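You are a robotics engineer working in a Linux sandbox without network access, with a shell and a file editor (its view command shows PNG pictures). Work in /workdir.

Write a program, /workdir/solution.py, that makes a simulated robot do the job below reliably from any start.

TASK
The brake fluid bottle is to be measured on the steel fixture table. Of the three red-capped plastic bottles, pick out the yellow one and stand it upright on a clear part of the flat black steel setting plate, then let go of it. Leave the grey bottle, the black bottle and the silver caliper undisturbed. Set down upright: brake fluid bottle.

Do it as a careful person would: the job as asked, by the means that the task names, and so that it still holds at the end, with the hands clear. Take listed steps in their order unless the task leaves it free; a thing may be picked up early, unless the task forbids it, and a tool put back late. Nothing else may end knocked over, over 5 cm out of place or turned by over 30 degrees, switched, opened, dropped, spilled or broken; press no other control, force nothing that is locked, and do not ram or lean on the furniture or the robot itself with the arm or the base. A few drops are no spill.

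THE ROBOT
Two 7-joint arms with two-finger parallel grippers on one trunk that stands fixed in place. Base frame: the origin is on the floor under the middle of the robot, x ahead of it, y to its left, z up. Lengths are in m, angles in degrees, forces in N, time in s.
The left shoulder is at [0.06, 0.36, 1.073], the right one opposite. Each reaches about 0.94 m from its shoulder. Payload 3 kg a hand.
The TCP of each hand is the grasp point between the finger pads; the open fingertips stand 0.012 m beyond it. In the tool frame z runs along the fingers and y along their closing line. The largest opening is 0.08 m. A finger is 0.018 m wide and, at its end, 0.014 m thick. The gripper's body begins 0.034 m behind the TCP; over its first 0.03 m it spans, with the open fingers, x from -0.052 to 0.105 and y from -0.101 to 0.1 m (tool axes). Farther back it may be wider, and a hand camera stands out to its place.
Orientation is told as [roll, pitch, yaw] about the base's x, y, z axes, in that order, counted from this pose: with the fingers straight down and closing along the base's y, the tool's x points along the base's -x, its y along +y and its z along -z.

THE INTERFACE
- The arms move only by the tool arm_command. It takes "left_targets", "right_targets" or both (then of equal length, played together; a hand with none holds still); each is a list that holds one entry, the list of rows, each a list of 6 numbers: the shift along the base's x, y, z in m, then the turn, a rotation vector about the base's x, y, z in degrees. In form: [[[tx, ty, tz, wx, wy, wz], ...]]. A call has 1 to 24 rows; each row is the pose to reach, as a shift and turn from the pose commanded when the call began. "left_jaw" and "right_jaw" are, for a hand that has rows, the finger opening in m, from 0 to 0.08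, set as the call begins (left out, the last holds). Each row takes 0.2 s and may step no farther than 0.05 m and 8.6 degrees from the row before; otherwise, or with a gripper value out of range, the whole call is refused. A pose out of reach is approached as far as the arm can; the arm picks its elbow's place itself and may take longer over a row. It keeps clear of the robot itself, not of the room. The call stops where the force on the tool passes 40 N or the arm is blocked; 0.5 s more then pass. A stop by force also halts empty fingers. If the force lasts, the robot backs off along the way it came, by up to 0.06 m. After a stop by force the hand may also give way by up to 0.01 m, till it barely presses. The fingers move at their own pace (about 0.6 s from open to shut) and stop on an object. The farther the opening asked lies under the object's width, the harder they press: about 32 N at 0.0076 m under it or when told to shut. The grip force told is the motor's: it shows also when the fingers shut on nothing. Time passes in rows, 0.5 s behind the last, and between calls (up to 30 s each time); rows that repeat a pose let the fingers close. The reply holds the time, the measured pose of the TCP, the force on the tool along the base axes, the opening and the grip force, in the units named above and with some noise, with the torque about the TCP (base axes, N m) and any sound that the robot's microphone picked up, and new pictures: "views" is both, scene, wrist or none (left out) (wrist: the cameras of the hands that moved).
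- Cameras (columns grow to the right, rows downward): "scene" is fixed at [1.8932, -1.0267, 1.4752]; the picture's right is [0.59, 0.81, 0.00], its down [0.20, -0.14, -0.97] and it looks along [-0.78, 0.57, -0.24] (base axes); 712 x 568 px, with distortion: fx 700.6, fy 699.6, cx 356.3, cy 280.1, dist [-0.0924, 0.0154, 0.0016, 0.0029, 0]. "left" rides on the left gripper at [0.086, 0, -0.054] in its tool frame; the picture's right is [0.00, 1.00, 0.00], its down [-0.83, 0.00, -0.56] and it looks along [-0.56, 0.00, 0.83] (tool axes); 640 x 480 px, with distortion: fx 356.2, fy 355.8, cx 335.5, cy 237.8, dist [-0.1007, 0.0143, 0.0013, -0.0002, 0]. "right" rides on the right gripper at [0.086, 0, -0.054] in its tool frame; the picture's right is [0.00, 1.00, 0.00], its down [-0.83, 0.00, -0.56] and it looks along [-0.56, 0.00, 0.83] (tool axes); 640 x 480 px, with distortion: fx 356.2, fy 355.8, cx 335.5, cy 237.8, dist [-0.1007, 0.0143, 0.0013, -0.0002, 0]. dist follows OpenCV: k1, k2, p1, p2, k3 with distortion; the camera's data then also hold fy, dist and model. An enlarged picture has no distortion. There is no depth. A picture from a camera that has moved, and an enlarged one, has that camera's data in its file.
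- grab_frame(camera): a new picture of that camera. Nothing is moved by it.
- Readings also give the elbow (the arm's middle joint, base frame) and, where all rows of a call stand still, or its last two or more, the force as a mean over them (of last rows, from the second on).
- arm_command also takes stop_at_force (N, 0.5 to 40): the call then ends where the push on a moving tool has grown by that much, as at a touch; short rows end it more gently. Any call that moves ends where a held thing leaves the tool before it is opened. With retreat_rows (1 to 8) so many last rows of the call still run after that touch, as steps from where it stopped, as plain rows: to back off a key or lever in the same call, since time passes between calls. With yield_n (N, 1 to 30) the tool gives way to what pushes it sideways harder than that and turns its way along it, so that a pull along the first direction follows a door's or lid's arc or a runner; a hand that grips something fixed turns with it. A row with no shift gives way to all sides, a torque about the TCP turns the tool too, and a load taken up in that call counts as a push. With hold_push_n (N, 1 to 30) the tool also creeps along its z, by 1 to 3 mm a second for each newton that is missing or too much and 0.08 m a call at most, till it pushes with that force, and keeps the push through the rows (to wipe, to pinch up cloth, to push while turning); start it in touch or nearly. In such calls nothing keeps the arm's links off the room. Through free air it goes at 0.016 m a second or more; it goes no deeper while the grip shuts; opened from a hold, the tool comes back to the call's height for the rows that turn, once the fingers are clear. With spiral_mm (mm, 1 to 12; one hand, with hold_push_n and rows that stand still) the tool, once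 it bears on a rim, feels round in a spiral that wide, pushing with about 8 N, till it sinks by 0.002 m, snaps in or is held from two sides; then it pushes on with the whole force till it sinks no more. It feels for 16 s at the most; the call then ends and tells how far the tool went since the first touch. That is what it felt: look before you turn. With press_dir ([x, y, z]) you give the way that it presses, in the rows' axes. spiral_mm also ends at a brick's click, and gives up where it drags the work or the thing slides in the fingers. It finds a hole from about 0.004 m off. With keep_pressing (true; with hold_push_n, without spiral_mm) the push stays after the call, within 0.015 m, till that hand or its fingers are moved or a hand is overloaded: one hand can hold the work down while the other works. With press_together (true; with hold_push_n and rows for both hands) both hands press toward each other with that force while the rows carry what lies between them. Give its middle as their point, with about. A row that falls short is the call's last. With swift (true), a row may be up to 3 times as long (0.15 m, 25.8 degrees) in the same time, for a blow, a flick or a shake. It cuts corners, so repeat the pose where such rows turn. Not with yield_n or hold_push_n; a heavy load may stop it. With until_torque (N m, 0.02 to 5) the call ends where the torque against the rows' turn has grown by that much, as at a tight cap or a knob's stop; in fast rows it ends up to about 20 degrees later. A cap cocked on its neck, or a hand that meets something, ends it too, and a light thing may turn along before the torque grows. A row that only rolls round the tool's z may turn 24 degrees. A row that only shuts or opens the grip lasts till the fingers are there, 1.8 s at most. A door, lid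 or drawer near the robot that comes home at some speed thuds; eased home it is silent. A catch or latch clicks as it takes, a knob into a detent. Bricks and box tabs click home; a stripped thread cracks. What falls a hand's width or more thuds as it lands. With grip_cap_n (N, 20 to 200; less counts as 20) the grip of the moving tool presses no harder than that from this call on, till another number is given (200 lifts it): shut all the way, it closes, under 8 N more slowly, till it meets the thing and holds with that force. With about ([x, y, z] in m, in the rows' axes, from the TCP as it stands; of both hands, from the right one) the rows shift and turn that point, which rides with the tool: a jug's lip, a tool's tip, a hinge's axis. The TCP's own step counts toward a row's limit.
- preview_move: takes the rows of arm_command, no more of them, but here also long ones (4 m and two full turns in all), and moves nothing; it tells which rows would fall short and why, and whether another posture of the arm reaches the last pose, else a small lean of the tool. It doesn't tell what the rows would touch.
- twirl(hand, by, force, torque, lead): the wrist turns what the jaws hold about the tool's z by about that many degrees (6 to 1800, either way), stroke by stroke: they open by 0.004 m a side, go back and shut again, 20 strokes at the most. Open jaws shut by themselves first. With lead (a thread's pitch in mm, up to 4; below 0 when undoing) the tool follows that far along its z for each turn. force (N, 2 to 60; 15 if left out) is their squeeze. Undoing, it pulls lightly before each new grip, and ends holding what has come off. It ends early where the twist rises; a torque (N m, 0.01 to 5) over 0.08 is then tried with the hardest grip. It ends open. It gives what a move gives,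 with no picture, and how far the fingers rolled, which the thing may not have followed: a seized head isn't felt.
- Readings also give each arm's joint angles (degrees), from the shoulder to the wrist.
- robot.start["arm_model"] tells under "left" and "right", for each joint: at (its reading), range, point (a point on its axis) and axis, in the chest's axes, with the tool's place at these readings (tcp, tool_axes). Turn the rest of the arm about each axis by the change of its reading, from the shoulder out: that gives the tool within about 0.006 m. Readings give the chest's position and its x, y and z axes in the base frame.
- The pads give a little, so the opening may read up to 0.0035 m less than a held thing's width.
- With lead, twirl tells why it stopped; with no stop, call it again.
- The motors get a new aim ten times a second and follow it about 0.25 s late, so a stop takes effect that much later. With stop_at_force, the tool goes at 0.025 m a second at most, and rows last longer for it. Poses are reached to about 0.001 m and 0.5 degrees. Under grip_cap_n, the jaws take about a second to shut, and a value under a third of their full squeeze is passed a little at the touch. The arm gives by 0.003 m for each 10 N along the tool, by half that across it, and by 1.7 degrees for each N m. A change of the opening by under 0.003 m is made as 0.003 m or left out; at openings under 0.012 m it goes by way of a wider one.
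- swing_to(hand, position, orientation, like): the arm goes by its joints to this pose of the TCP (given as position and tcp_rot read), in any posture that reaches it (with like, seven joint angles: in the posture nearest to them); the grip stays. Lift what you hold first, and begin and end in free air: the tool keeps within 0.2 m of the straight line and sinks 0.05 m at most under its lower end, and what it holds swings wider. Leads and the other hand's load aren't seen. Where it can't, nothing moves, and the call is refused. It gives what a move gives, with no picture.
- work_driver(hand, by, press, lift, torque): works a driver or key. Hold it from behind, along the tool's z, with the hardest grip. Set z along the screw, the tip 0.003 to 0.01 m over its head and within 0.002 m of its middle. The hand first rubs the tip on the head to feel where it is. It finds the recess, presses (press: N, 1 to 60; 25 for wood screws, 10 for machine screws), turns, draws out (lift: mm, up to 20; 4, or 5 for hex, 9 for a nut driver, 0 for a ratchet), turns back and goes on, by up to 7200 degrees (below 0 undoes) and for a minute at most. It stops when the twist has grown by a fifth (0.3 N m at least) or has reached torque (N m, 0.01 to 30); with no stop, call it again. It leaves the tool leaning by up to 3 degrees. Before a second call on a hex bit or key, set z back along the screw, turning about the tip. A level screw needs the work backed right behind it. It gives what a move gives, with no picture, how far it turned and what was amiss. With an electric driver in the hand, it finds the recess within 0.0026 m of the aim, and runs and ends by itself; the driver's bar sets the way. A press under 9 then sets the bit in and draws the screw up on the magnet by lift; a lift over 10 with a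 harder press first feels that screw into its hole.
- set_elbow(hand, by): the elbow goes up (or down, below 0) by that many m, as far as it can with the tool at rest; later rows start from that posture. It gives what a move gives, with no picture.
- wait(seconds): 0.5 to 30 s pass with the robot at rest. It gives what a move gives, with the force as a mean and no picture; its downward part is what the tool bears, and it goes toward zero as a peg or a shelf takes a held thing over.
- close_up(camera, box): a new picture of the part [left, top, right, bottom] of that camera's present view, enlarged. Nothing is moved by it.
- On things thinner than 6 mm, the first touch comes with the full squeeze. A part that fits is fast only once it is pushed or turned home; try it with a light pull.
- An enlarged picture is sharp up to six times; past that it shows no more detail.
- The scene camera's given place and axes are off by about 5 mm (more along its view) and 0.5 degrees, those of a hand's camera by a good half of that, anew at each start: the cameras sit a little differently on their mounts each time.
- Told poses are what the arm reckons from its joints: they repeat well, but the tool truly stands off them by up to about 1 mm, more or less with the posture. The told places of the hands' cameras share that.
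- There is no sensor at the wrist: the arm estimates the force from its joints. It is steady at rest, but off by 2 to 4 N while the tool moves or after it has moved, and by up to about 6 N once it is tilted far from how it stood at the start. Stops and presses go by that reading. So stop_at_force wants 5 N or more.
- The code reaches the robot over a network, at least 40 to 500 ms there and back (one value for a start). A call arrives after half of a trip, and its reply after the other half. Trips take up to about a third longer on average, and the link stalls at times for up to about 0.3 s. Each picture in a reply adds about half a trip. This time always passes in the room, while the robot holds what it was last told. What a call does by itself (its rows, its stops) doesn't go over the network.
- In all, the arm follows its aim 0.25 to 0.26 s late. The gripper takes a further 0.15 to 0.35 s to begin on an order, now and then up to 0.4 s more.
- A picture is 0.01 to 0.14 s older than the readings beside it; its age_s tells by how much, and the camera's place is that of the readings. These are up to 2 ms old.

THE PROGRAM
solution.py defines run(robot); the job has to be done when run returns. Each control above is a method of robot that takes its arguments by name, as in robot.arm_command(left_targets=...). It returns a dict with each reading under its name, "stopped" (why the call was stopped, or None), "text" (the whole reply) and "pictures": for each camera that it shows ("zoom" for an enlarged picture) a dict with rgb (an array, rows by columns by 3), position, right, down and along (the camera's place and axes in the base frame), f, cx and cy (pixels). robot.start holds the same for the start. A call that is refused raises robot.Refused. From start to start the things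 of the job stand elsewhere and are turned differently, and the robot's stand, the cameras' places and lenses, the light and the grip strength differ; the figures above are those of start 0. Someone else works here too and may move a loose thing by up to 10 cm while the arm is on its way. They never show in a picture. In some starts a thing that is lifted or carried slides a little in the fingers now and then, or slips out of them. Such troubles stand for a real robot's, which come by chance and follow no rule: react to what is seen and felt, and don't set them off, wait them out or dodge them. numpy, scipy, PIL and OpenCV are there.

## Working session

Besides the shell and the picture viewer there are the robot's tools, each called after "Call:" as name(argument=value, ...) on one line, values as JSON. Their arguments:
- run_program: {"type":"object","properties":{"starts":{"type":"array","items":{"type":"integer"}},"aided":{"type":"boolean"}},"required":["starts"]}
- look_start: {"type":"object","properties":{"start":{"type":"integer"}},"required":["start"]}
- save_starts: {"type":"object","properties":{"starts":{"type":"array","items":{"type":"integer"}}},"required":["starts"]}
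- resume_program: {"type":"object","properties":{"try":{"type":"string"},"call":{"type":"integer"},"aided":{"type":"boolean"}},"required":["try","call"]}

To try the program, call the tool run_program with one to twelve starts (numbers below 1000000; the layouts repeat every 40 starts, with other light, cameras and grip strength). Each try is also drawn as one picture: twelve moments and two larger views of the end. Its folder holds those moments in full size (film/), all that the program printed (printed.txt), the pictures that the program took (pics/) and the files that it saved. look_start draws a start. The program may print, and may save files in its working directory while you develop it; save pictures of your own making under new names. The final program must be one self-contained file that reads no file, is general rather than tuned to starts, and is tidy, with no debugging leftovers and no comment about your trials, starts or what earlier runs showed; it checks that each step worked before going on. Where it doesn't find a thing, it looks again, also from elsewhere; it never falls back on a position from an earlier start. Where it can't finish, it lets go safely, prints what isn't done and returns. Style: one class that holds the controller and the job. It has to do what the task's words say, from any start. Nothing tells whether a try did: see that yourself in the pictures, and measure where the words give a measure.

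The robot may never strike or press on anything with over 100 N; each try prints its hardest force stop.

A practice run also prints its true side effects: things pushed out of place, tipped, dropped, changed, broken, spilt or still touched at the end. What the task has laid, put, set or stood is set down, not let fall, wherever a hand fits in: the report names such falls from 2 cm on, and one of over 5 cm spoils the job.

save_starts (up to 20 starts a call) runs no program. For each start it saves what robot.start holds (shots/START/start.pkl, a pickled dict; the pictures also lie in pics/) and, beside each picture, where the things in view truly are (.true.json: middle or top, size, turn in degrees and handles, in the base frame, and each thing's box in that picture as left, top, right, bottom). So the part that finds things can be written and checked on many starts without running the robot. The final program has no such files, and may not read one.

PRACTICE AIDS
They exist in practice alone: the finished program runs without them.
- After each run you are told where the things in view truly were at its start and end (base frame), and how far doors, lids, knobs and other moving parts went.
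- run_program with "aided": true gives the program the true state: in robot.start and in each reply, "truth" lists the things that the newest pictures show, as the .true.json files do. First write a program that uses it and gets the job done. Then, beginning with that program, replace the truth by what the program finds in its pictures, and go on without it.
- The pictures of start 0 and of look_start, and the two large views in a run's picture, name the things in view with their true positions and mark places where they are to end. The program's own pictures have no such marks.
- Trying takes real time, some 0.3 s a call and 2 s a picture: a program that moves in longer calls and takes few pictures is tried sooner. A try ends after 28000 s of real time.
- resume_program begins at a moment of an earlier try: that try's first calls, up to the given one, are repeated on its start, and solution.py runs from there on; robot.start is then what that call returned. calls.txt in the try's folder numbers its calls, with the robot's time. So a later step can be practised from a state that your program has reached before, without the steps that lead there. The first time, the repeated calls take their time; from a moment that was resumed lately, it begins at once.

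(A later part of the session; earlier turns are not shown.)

View /workdir/pics/a.png

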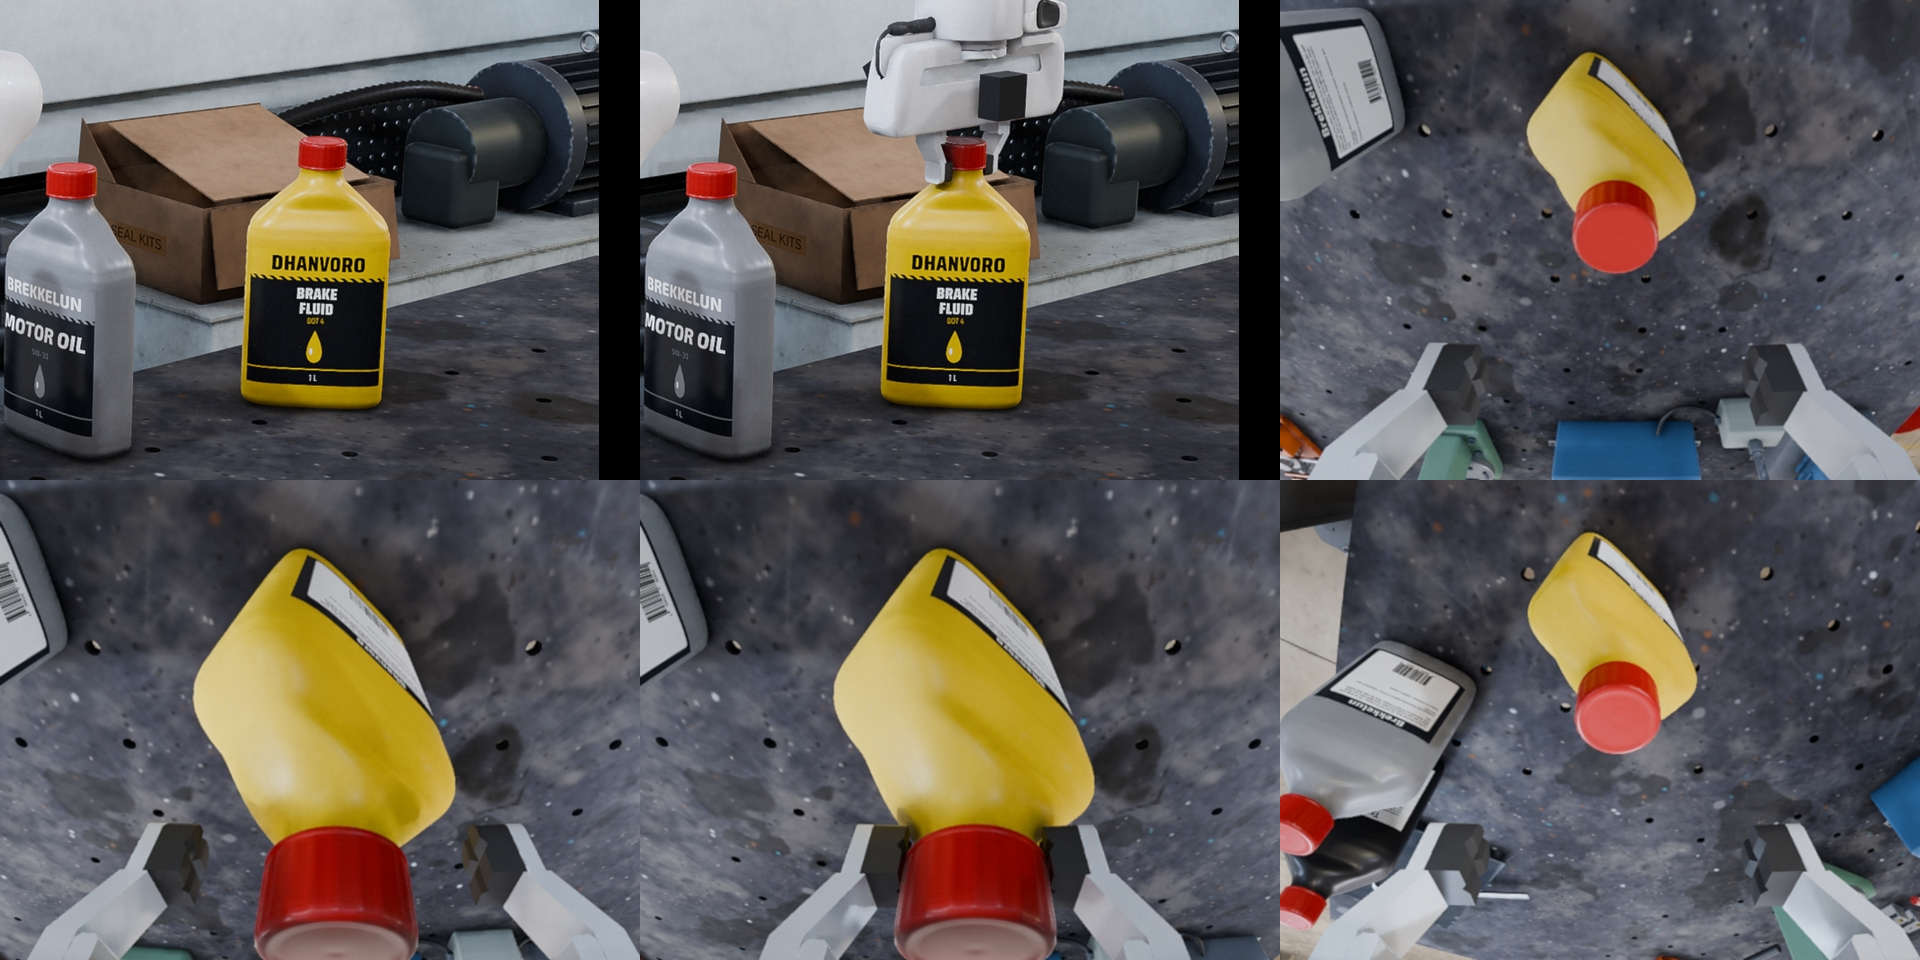

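```bash
cd /workdir; cat > solution.py <<'E'
import numpy as np, pickle
from scipy.spatial.transform import Rotation as Rot
R0=np.diag([-1.,1,-1])
SH={'left':np.array([0.06,0.36]),'right':np.array([0.06,-0.36])}
def ori(head,tilt,flip=180):
    return (Rot.from_euler('z',head,degrees=True)*Rot.from_euler('y',-tilt,degrees=True)*Rot.from_euler('z',flip,degrees=True)).as_matrix()@R0
def az(h,p): d=np.array(p[:2])-SH[h]; return np.degrees(np.arctan2(d[1],d[0]))
class C:
    def __init__(s,robot): s.r=robot; s.st=dict(robot.start); s.log=[]
    def pose(s,h): return np.array(s.st[h+'_position']), Rot.from_euler('xyz',s.st[h+'_tcp_rot'],degrees=True).as_matrix()@R0
    def move(s,goals,step=0.03,jaw=None,hold=0,tag='',**kw):
        D={}
        for h,(p,R) in goals.items():
            p0,Ra=s.pose(h); R=Ra if R is None else R
            D[h]=np.r_[np.array(p)-p0,Rot.from_matrix(R@Ra.T).as_rotvec(degrees=True)]
        n=int(max(max(1,np.ceil(np.linalg.norm(d[:3])/step),np.ceil(np.linalg.norm(d[3:])/8)) for d in D.values()))
        a={}
        for h,d in D.items():
            rows=[(d*(i+1)/n).tolist() for i in range(n)]; rows+= [rows[-1]]*hold
            a[h+'_targets']=[rows]
            if jaw is not None: a[h+'_jaw']=jaw
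        o=s.r.arm_command(**a,**kw); s.st.update(o)
        for h in goals: print(tag,h,o['t'],o[h+'_position'],'err',np.round(np.array(o[h+'_position'])-goals[h][0],3),o[h+'_joint angles'],o[h+'_ft_force'],o[h+'_finger_gap'],o[h+'_finger_force'],o['stopped'])
        b=[t for t in o.get('truth',[]) if t['name']=='brake fluid bottle']
        if b and o.get('pictures'): s.b=b[0]; print('   bottle',b[0]['centre'],b[0]['yaw'],b[0]['tilt'])
        if o.get('pictures'): s.log.append((tag,o))
        return o
def run(robot):
    c=C(robot)
    c.move({h:(np.r_[c.pose(h)[0][:2],1.30],None) for h in SH})
    S={'left':[0.52,0.25,1.45],'right':[0.52,-0.28,1.45]}
    c.move({h:((c.pose(h)[0]+S[h])/2,ori(az(h,S[h])/2,25,-90*np.sign(SH[h][1]))) for h in SH})
    c.move({h:(S[h],ori(az(h,S[h]),50)) for h in SH},views='wrist',tag='survey',hold=1)
    h='left'
    for i in range(2):
        x,y,_=c.b['centre']; R=ori(az(h,(x,y)),45); back=-R[:,2]*[1,1,0]
        c.move({h:(np.array([x,y,1.19])+back*0.03,R)},views='wrist',tag='pre',hold=1)
    x,y,_=c.b['centre']
    c.move({h:([x,y,1.113],R)},step=0.005,stop_at_force=10,views='wrist',tag='at')
    c.move({h:([x,y,1.113],R)},jaw=0.0,hold=4,views='wrist',tag='shut')
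    c.move({h:([x,y,1.133],R)},step=0.007,hold=2,views='wrist',tag='lift')
    p=np.array([x,y+0.08,1.133]); 
    c.move({h:(p,ori(az(h,p),45))},step=0.02,hold=2,views='wrist',tag='carry')
    c.move({h:(p-[0,0,0.035],None)},step=0.002,stop_at_force=7,tag='down')
    c.move({h:(c.pose(h)[0]-[0,0,0.002],None)},hold=2,tag='settle')
    c.move({h:(c.pose(h)[0],None)},jaw=0.08,hold=3,tag='open')
    c.move({h:(p+[0,0,0.07]+back*0.03,None)},views='wrist',tag='up')
    pickle.dump(c.log,open('log.pkl','wb'))
E
```

```text
(no output)
```

Call:
run_program(starts=[1,3,5,9], aided=true)

```text
start 1: the program ran to its end; ended at 31 s after 13 calls; force stops 0; side effects: none; picture: runs/003_start1/film.png
truly, at the start (base frame, m): brake fluid bottle middle [0.894, 0.177, 1.011], turned -163.0 degrees; steel setting plate middle [0.767, -0.504, 0.909], turned -4.0 degrees; lid middle [0.7, -0.222, 1.115], turned 0.0 degrees; lid middle [0.7, -0.082, 1.115], turned 0.0 degrees; motor oil bottle middle [0.7, -0.222, 1.011], turned 0.0 degrees; motor oil bottle middle [0.7, -0.082, 1.011], turned 0.0 degrees
truly, at the end (base frame, m): brake fluid bottle middle [0.893, 0.259, 1.011], turned -158.0 degrees; steel setting plate middle [0.767, -0.504, 0.909], turned -4.0 degrees; lid middle [0.893, 0.259, 1.115], turned -158.0 degrees; lid middle [0.7, -0.222, 1.115], turned 0.0 degrees; lid middle [0.7, -0.082, 1.115], turned 0.0 degrees; fixture power switch middle [1.245, 0.3, 1.024], turned to 0.0 degrees (shut 0.0, open 90.0); motor oil bottle middle [0.7, -0.082, 1.011], turned 0.0 degrees
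truly, parts that move: fixture power switch turns from 0 (shut) to 90 (open) degrees: 0 at the start, 0 to 0 on the way, 0 at the end; fixture test button slides from 0 (shut) to 5 (open) mm: -0 at the start, -0 to -0 on the way, -0 at the end
6, -0.6, 2.0] 0.08 0.1 None
 left 4.7 [0.4682, 0.4153, 1.375] err [ 0. -0.  0.] [-0.2, -35.7, -6.6, 115.2, 1.5, 76.1, -103.2] [-0.7, 0.6, -3.8] 0.08 0.1 None
 right 4.7 [0.4909, -0.2812, 1.3751] err [0. 0. 0.] [23.4, -32.0, -7.7, 112.7, -9.2, 74.5, -78.8] [0.4, -0.3, 0.3] 0.08 0.1 None
survey left 8.0 [0.5202, 0.2505, 1.4501] err [0.    0.001 0.   ] [26.9, -34.9, -8.9, 116.0, -10.3, 49.1, -173.0] [-0.3, 0.0, -5.5] 0.08 0.1 None
survey right 8.0 [0.5209, -0.2805, 1.4494] err [ 0.001 -0.001 -0.001] [43.8, -39.2, -21.0, 116.1, -27.7, 52.6, -161.1] [-0.1, -0.7, -1.1] 0.08 0.1 None
   bottle [0.894, 0.177, 1.011] -163.0 0
pre left 11.8 [0.8732, 0.1811, 1.1895] err [-0. -0. -0.] [22.3, 31.3, -13.0, 75.5, 11.9, 29.1, -186.4] [1.3, -2.0, -5.2] 0.08 0.0 None
   bottle [0.894, 0.177, 1.011] -163.0 0
pre left 12.8 [0.8736, 0.1822, 1.1908] err [0.    0.001 0.001] [22.2, 31.3, -13.0, 75.3, 11.9, 29.1, -186.5] [-0.2, -2.2, -5.9] 0.08 0.1 None
   bottle [0.894, 0.177, 1.011] -163.0 0
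at left 16.8 [0.8937, 0.1771, 1.1129] err [-0.  0. -0.] [20.3, 38.4, -10.4, 75.0, 11.9, 22.2, -186.9] [1.1, -0.8, -4.1] 0.08 0.1 None
   bottle [0.894, 0.177, 1.011] -163.0 0
shut left 18.9 [0.894, 0.1768, 1.1125] err [ 0. -0. -0.] [20.0, 38.5, -10.0, 74.7, 12.2, 22.4, -187.0] [0.0, -2.0, -4.0] 0.0387 37.0 None
   bottle [0.894, 0.177, 1.011] -163.0 0
lift left 20.7 [0.8946, 0.1768, 1.1324] err [ 0.001 -0.    -0.001] [19.9, 37.8, -10.1, 73.0, 11.5, 24.9, -186.3] [-0.1, 2.3, -13.4] 0.0387 37.1 None
   bottle [0.894, 0.177, 1.031] -163.0 0
carry left 22.7 [0.8936, 0.2569, 1.1333] err [-0. -0.  0.] [16.9, 34.6, -12.5, 78.3, 13.8, 23.0, -188.2] [-0.5, -1.5, -13.4] 0.0387 36.8 None
   bottle [0.893, 0.258, 1.032] -158.0 0
down left 26.1 [0.8939, 0.2576, 1.1127] err [-0.     0.001  0.015] [16.1, 35.5, -11.3, 79.7, 13.9, 20.6, -188.5] [-2.6, -0.2, -10.5] 0.0387 37.2 stopped in row 15 (left hand): the force on the tool changed by as much as was asked; the commanded pose now lies on the row's line, as far along as the tool got
settle left 27.3 [0.8937, 0.2576, 1.1127] err [-0.     0.     0.002] [16.1, 35.5, -11.3, 79.9, 13.9, 20.4, -188.5] [0.3, -0.3, -7.0] 0.0387 36.8 None
open left 29.9 [0.8934, 0.2581, 1.1126] err [-0.     0.001 -0.   ] [15.8, 35.4, -10.9, 80.1, 14.0, 20.1, -188.7] [-1.6, 0.5, -4.8] 0.0797 0.1 None
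up left 31.2 [0.8739, 0.2603, 1.2007] err [ 0.001 -0.001 -0.002] [16.7, 28.2, -12.4, 78.4, 9.9, 29.3, -185.7] [1.7, -1.5, -4.7] 0.0797 0.1 None
   bottle [0.893, 0.259, 1.011] -158.0 0

start 3: the program ran to its end; ended at 30 s after 13 calls; force stops 0; side effects: none; picture: runs/003_start3/film.png
truly, at the start (base frame, m): brake fluid bottle middle [0.805, 0.285, 1.011], turned -16.0 degrees; steel setting plate middle [0.655, -0.273, 0.909], turned -4.0 degrees; lid middle [0.588, 0.15, 1.115], turned 0.0 degrees; motor oil bottle middle [0.588, 0.15, 1.011], turned 0.0 degrees; lid middle [0.588, 0.01, 1.115], turned 0.0 degrees; lid middle [0.805, 0.285, 1.115], turned -16.0 degrees; motor oil bottle middle [0.588, 0.01, 1.011], turned 0.0 degrees; caliper slide middle [0.639, -0.339, 0.923], slid to 0.0 (shut 0.0, open 0.14); vernier caliper middle [0.741, -0.292, 0.92], turned 29.0 degrees
truly, at the end (base frame, m): brake fluid bottle middle [0.806, 0.367, 1.012], turned -9.0 degrees; steel setting plate middle [0.655, -0.273, 0.909], turned -4.0 degrees; lid middle [0.806, 0.367, 1.116], turned -9.0 degrees; lid middle [0.588, 0.15, 1.115], turned 0.0 degrees; motor oil bottle middle [0.588, 0.15, 1.011], turned 0.0 degrees; lid middle [0.588, 0.01, 1.115], turned 0.0 degrees
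truly, parts that move: caliper slide slides from 0 (shut) to 140 (open) mm: 0 at the start, 0 to 0 on the way, 0 at the end
.8, -1.0] 0.08 0.0 None
 left 4.8 [0.541, 0.2392, 1.3753] err [ 0.001 -0.001  0.   ] [17.8, -22.0, -1.7, 104.8, -4.9, 72.4, -80.3] [-0.2, -1.3, 0.2] 0.08 0.1 None
 right 4.8 [0.5532, -0.2815, 1.3747] err [ 0.  0. -0.] [13.9, -21.5, -3.1, 104.4, -3.6, 72.2, -84.2] [0.4, 0.3, -1.5] 0.08 0.0 None
survey left 8.1 [0.5202, 0.2508, 1.4499] err [ 0.     0.001 -0.   ] [37.7, -36.3, -15.6, 115.8, -19.3, 50.2, -167.0] [-0.1, -2.9, 0.8] 0.08 0.1 None
survey right 8.1 [0.5202, -0.2798, 1.4504] err [0. 0. 0.] [33.6, -37.3, -15.1, 116.7, -19.0, 50.0, -167.0] [1.2, 3.3, -2.4] 0.08 0.0 None
   bottle [0.805, 0.285, 1.011] -16.0 0
pre left 11.6 [0.7833, 0.2871, 1.1889] err [-0.001 -0.    -0.001] [37.2, 12.2, -32.7, 105.7, 16.2, 19.4, -191.0] [0.0, -2.1, 0.9] 0.08 0.0 None
   bottle [0.805, 0.285, 1.011] -16.0 0
pre left 12.6 [0.7838, 0.2869, 1.1913] err [-0.    -0.     0.001] [37.6, 12.3, -33.3, 105.1, 14.9, 20.2, -190.1] [-0.1, -2.0, 0.7] 0.08 0.0 None
   bottle [0.805, 0.285, 1.011] -16.0 0
at left 16.6 [0.8054, 0.2847, 1.1122] err [ 0.    -0.    -0.001] [29.4, 20.3, -24.0, 105.2, 25.1, 12.1, -198.1] [-0.4, -0.7, 1.6] 0.08 0.0 None
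   bottle [0.805, 0.285, 1.011] -16.0 0
shut left 18.2 [0.8054, 0.2848, 1.1133] err [ 0. -0.  0.] [29.4, 20.2, -24.1, 105.2, 25.0, 12.2, -198.0] [-0.2, -0.8, 1.1] 0.0396 29.1 None
   bottle [0.805, 0.285, 1.011] -16.0 0
lift left 19.9 [0.8044, 0.2855, 1.1323] err [-0.001  0.001 -0.001] [30.4, 18.8, -25.5, 104.4, 22.5, 14.4, -195.9] [0.2, -0.4, -7.8] 0.0396 28.8 None
   bottle [0.804, 0.286, 1.03] -16.0 0
carry left 21.7 [0.8053, 0.3648, 1.1334] err [ 0. -0.  0.] [25.3, 18.3, -26.5, 105.3, 22.2, 13.8, -195.6] [-0.3, -2.6, -7.8] 0.0396 28.8 None
   bottle [0.806, 0.365, 1.031] -9.0 0
down left 25.0 [0.8048, 0.3654, 1.1139] err [-0.     0.     0.016] [21.3, 19.0, -21.9, 106.6, 21.7, 11.1, -195.8] [1.0, -2.8, -4.4] 0.0394 29.5 stopped in row 13 (left hand): the force on the tool changed by as much as was asked; the commanded pose now lies on the row's line, as far along as the tool got
settle left 26.1 [0.8047, 0.365, 1.1139] err [-0.    -0.     0.002] [21.3, 19.0, -21.8, 106.6, 21.6, 11.0, -195.8] [1.6, -2.3, 0.6] 0.0394 29.0 None
open left 28.8 [0.8043, 0.3652, 1.1139] err [-0.  0.  0.] [21.2, 18.9, -21.8, 106.7, 21.5, 11.1, -195.7] [0.7, -2.6, 1.4] 0.0794 0.1 None
up left 30.2 [0.7845, 0.3663, 1.201] err [ 0.001 -0.001 -0.002] [25.3, 10.4, -26.9, 105.4, 10.6, 20.4, -187.3] [1.4, -1.6, 0.7] 0.0794 0.1 None
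   bottle [0.806, 0.367, 1.012] -9.0 0

start 5: the program ran to its end; ended at 33 s after 13 calls; force stops 0; side effects: none; picture: runs/003_start5/film.png
truly, at the start (base frame, m): brake fluid bottle middle [0.52, 0.031, 1.011], turned -85.0 degrees; steel setting plate middle [0.717, -0.414, 0.909], turned -4.0 degrees; lid middle [0.52, 0.031, 1.115], turned -85.0 degrees; lid middle [0.65, 0.009, 1.115], turned 0.0 degrees; lid middle [0.65, -0.131, 1.115], turned 0.0 degrees; motor oil bottle middle [0.65, 0.009, 1.011], turned 0.0 degrees; motor oil bottle middle [0.65, -0.131, 1.011], turned 0.0 degrees; caliper slide middle [0.701, -0.48, 0.923], slid to 0.0 (shut 0.0, open 0.14); vernier caliper middle [0.803, -0.433, 0.92], turned 29.0 degrees
truly, at the end (base frame, m): brake fluid bottle middle [0.522, 0.11, 1.011], turned -79.0 degrees; steel setting plate middle [0.717, -0.414, 0.909], turned -4.0 degrees; lid middle [0.522, 0.11, 1.115], turned -79.0 degrees; lid middle [0.65, 0.009, 1.115], turned 0.0 degrees; motor oil bottle middle [0.65, 0.009, 1.011], turned 0.0 degrees; lid middle [0.65, -0.131, 1.115], turned 0.0 degrees; motor oil bottle middle [0.65, -0.131, 1.011], turned 0.0 degrees
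truly, parts that move: caliper slide slides from 0 (shut) to 140 (open) mm: 0 at the start, 0 to 0 on the way, 0 at the end
 [-0.1, 0.5, 0.5] 0.08 0.1 None
 left 4.8 [0.5023, 0.1334, 1.3748] err [-0.    -0.001  0.   ] [31.7, -20.8, -0.7, 103.4, -10.7, 74.8, -65.1] [0.0, -0.8, 1.5] 0.08 0.0 None
 right 4.8 [0.5118, -0.32, 1.3749] err [-0.  0. -0.] [19.8, -29.7, -9.9, 110.8, -7.5, 73.8, -84.4] [-0.3, 0.2, -0.5] 0.08 0.0 None
survey left 8.3 [0.52, 0.2513, 1.4502] err [0.    0.001 0.   ] [48.8, -38.5, -22.1, 115.1, -28.0, 52.9, -161.4] [1.0, -1.5, 3.6] 0.08 0.0 None
survey right 8.3 [0.52, -0.28, 1.4503] err [0. 0. 0.] [41.1, -38.5, -19.4, 116.0, -25.0, 52.3, -163.2] [-0.7, 2.3, 0.1] 0.08 0.0 None
   bottle [0.52, 0.031, 1.011] -85.0 0
pre left 11.8 [0.5027, 0.0428, 1.1903] err [-0.    -0.001  0.   ] [60.1, -22.9, -25.3, 140.2, -27.5, 17.2, -159.6] [1.5, -0.2, 3.4] 0.08 0.1 None
   bottle [0.52, 0.031, 1.011] -85.0 0
pre left 13.0 [0.5028, 0.043, 1.1902] err [ 0. -0.  0.] [60.7, -23.0, -26.0, 140.5, -27.0, 16.5, -160.4] [0.6, -0.9, 1.7] 0.08 0.1 None
   bottle [0.52, 0.031, 1.011] -85.0 0
at left 17.0 [0.5198, 0.0309, 1.1128] err [-0. -0. -0.] [59.7, -12.0, -28.0, 142.9, -28.1, 2.9, -158.3] [1.1, -1.1, 3.7] 0.08 0.2 None
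   bottle [0.52, 0.031, 1.011] -85.0 0
shut left 19.4 [0.5198, 0.031, 1.1129] err [-0.  0. -0.] [60.7, -12.2, -28.7, 142.7, -27.1, 4.1, -159.2] [1.1, -1.8, 4.7] 0.0387 27.1 None
   bottle [0.52, 0.031, 1.011] -85.0 0
lift left 21.2 [0.5208, 0.0314, 1.1335] err [0.001 0.    0.   ] [60.2, -14.2, -27.7, 141.5, -27.6, 6.8, -158.6] [-0.2, -1.8, -7.1] 0.0387 26.6 None
   bottle [0.522, 0.031, 1.032] -85.0 1
carry left 23.2 [0.5198, 0.1107, 1.1324] err [-0.    -0.    -0.001] [49.8, -21.9, -25.8, 148.4, -35.3, 7.4, -153.7] [0.9, -1.2, -5.6] 0.0387 26.8 None
   bottle [0.521, 0.11, 1.031] -79.0 1
down left 26.7 [0.5198, 0.111, 1.1135] err [-0.     0.     0.015] [47.7, -19.5, -24.9, 149.5, -37.2, 3.8, -151.9] [1.6, -2.1, -3.4] 0.0386 26.7 stopped in row 13 (left hand): the force on the tool changed by as much as was asked; the commanded pose now lies on the row's line, as far along as the tool got
settle left 28.0 [0.5196, 0.111, 1.1135] err [-0.     0.     0.002] [47.8, -19.5, -25.0, 149.6, -37.2, 3.7, -151.9] [2.8, -2.0, 2.3] 0.0386 27.4 None
open left 31.2 [0.5187, 0.1113, 1.1132] err [-0.001  0.    -0.   ] [47.8, -19.7, -24.9, 149.6, -37.2, 4.1, -151.9] [-0.7, -1.1, 4.1] 0.0798 0.0 None
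up left 32.7 [0.5038, 0.1228, 1.2011] err [ 0.001 -0.001 -0.002] [53.3, -32.3, -25.8, 145.4, -32.2, 21.0, -157.6] [1.2, -1.3, 3.6] 0.0798 0.1 None
   bottle [0.522, 0.11, 1.011] -79.0 0

start 9: the program ran to its end; ended at 33 s after 13 calls; force stops 0; side effects: none; picture: runs/003_start9/film.png
truly, at the start (base frame, m): brake fluid bottle middle [0.741, 0.045, 1.011], turned 120.0 degrees; steel setting plate middle [0.817, -0.543, 0.909], turned -4.0 degrees; lid middle [0.741, 0.045, 1.115], turned 120.0 degrees; lid middle [0.75, -0.12, 1.115], turned 0.0 degrees; motor oil bottle middle [0.75, -0.12, 1.011], turned 0.0 degrees; lid middle [0.75, -0.26, 1.115], turned 0.0 degrees; motor oil bottle middle [0.75, -0.26, 1.011], turned 0.0 degrees
truly, at the end (base frame, m): brake fluid bottle middle [0.741, 0.127, 1.012], turned 126.0 degrees; steel setting plate middle [0.817, -0.543, 0.909], turned -4.0 degrees; lid middle [0.741, 0.127, 1.116], turned 126.0 degrees; lid middle [0.75, -0.12, 1.115], turned 0.0 degrees; motor oil bottle middle [0.75, -0.12, 1.011], turned 0.0 degrees; lid middle [0.75, -0.26, 1.115], turned 0.0 degrees; motor oil bottle middle [0.75, -0.26, 1.011], turned 0.0 degrees
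0.5717, 0.1404, 1.3752] err [ 0. -0.  0.] [21.6, -10.8, 3.6, 93.8, -7.3, 73.3, -71.1] [-0.1, -1.2, 0.0] 0.0801 0.1 None
 right 4.8 [0.4807, -0.3626, 1.3749] err [ 0.001 -0.    -0.   ] [17.2, -35.6, -11.5, 114.8, -7.8, 75.3, -88.3] [0.4, -0.4, -0.7] 0.0801 0.1 None
survey left 8.2 [0.5198, 0.2506, 1.4495] err [-0.     0.001 -0.   ] [37.0, -36.3, -15.2, 116.1, -18.7, 49.8, -167.3] [-0.4, -0.3, 0.1] 0.0801 0.0 None
survey right 8.2 [0.5188, -0.2795, 1.4502] err [-0.001  0.001  0.   ] [41.2, -38.6, -19.4, 116.0, -25.0, 52.6, -163.0] [0.4, -3.0, -1.5] 0.0801 0.2 None
   bottle [0.741, 0.045, 1.011] 120.0 0
pre left 11.8 [0.7226, 0.0541, 1.1903] err [0.001 0.    0.   ] [44.3, 11.4, -20.4, 105.1, 8.7, 19.5, -185.8] [-0.1, -0.5, -1.0] 0.0801 0.1 None
   bottle [0.741, 0.045, 1.011] 120.0 0
pre left 12.9 [0.7208, 0.0529, 1.1905] err [-0.001 -0.001  0.   ] [44.5, 11.2, -20.4, 105.3, 8.4, 19.4, -185.4] [-0.3, 0.1, 0.0] 0.0801 0.1 None
   bottle [0.741, 0.045, 1.011] 120.0 0
at left 17.0 [0.7411, 0.0458, 1.1133] err [0.    0.001 0.   ] [38.8, 19.1, -14.1, 105.6, 15.2, 11.2, -191.5] [-0.3, -0.5, 1.1] 0.0801 0.0 None
   bottle [0.741, 0.045, 1.011] 120.0 0
shut left 18.7 [0.7412, 0.0446, 1.1127] err [ 0. -0. -0.] [38.8, 19.2, -13.9, 105.6, 15.4, 10.9, -191.0] [1.3, 0.9, 1.9] 0.0394 19.8 None
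   bottle [0.741, 0.045, 1.011] 120.0 0
lift left 20.4 [0.741, 0.0449, 1.1322] err [ 0.    -0.    -0.001] [42.3, 18.2, -18.0, 104.4, 15.0, 13.7, -190.5] [-0.5, -1.0, -10.0] 0.0394 20.4 None
   bottle [0.741, 0.046, 1.031] 120.0 0
carry left 23.2 [0.7411, 0.1252, 1.1338] err [0.    0.    0.001] [38.5, 13.0, -19.5, 111.5, 13.7, 11.5, -190.3] [0.3, 0.0, -9.6] 0.0394 19.9 None
   bottle [0.741, 0.126, 1.032] 125.0 0
down left 26.7 [0.7408, 0.1259, 1.1129] err [-0.     0.001  0.015] [36.6, 14.3, -17.2, 112.9, 15.8, 8.6, -192.2] [-0.5, 0.9, -5.6] 0.0394 20.0 stopped in row 14 (left hand): the force on the tool changed by as much as was asked; the commanded pose now lies on the row's line, as far along as the tool got
settle left 27.9 [0.7405, 0.1257, 1.1129] err [-0.    -0.     0.002] [36.6, 14.3, -17.1, 112.9, 15.8, 8.4, -192.2] [-1.5, 1.1, -1.4] 0.0394 19.9 None
open left 31.1 [0.7398, 0.1258, 1.1128] err [-0.001  0.    -0.   ] [36.6, 14.2, -17.1, 113.1, 15.6, 8.3, -192.0] [-0.4, 0.3, -0.5] 0.0794 0.0 None
up left 32.5 [0.7226, 0.134, 1.2003] err [ 0.001  0.    -0.003] [39.2, 5.5, -20.6, 110.9, 5.1, 19.1, -184.0] [-0.7, -0.2, 0.1] 0.0794 0.1 None
   bottle [0.741, 0.127, 1.012] 126.0 0
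```

```bash
cd /workdir; ls runs/003_start1 runs/003_start1/pics | tr '\n' ' '; python3 - <<'E'
import pickle
from PIL import Image
W=Image.new('RGB',(480*4,360*4))
for r,s in enumerate((1,3,5,9)):
    L=dict(pickle.load(open(f'runs/003_start{s}/log.pkl','rb')))
    for c,(t,h) in enumerate((('survey','left'),('survey','right'),('pre','left'),('lift','left'))):
        W.paste(Image.fromarray(L[t]['pictures'][h]['rgb']).resize((480,360)),(480*c,360*r))
W.save('pics/a.png')
E
```

```text
runs/003_start1: calls.txt film film.png log.pkl pics printed.txt solution.py  runs/003_start1/pics: 000_left.json 000_left.png 000_right.json 000_right.png 000_scene.json 000_scene.png 003_left.json 003_left.png 003_right.json 003_right.png 005_left.json 005_left.png 006_left.json 006_left.png 007_left.json 007_left.png 009_left.json 009_left.png 010_left.json 010_left.png 011_left.json 011_left.png 017_left.json 017_left.png 
```

View /workdir/pics/a.png

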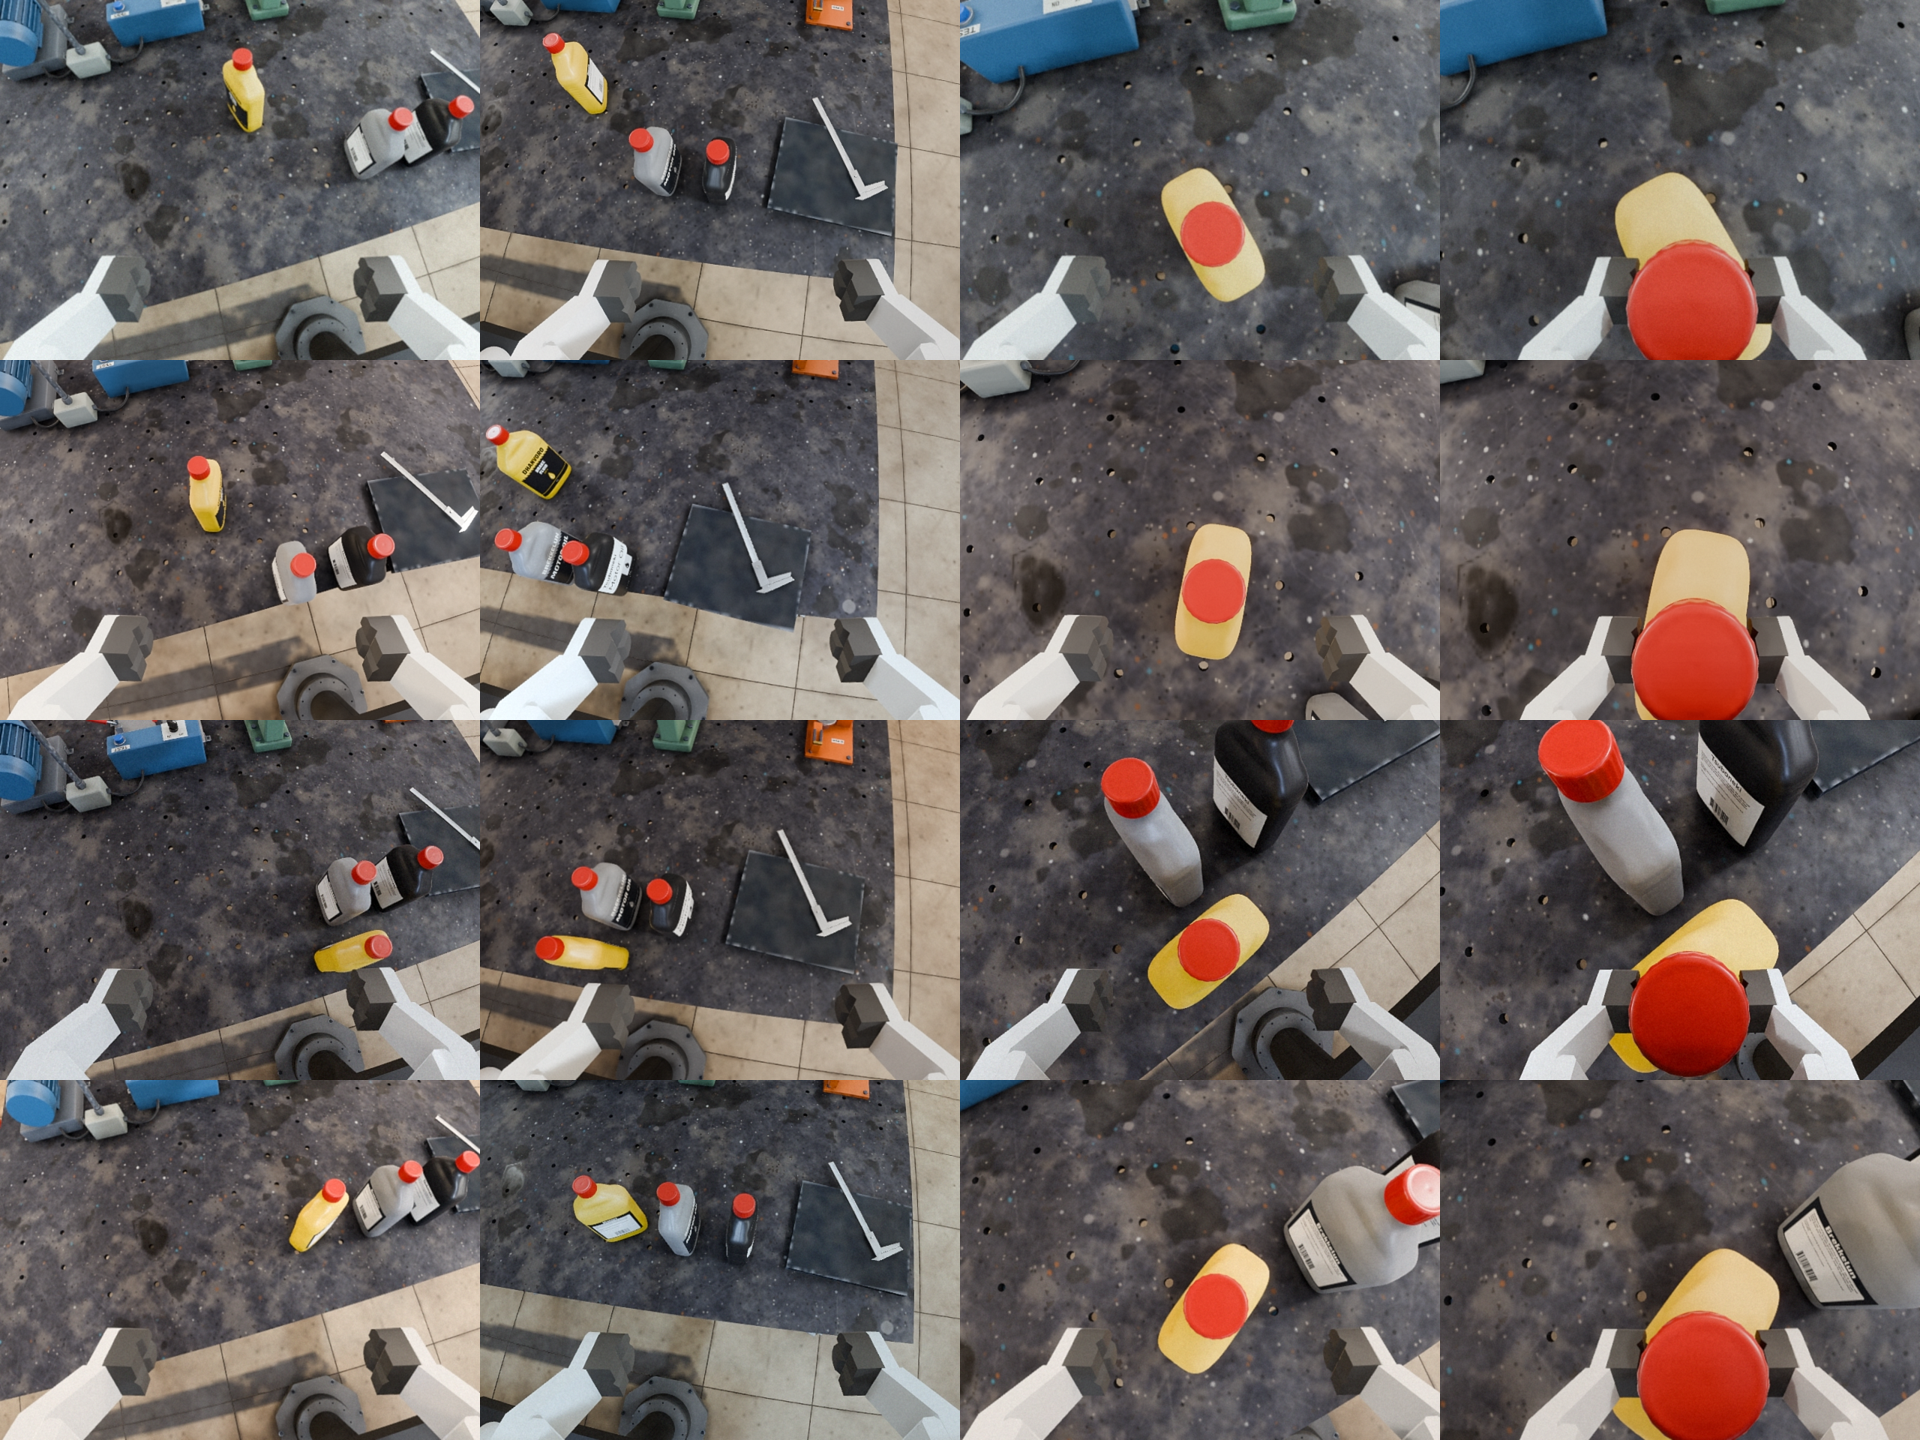

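```bash
cd /workdir; python3 - <<'E'
s=open('solution.py').read()
s=s.replace("import numpy as np, pickle","import numpy as np, pickle, builtins\ndef print(*a): builtins.print(*a,file=open('log.txt','a'))")
s=s.replace("[0.52,0.25,1.45],'right':[0.52,-0.28,1.45]","[0.53,0.21,1.47],'right':[0.53,-0.26,1.47]")
i=s.index("    for i in range(2):"); 
s=s[:i]+"""    x,y,_=c.b['centre']; R=ori(az(h,(x,y)),45); back=-R[:,2]*[1,1,0]
    c.move({h:(np.array([x,y,1.18])+back*0.02,R)},views='wrist',tag='pre',hold=1)
    pickle.dump(c.log,open('log.pkl','wb'))
"""
open('solution.py','w').write(s)
E
```

```text
(no output)
```

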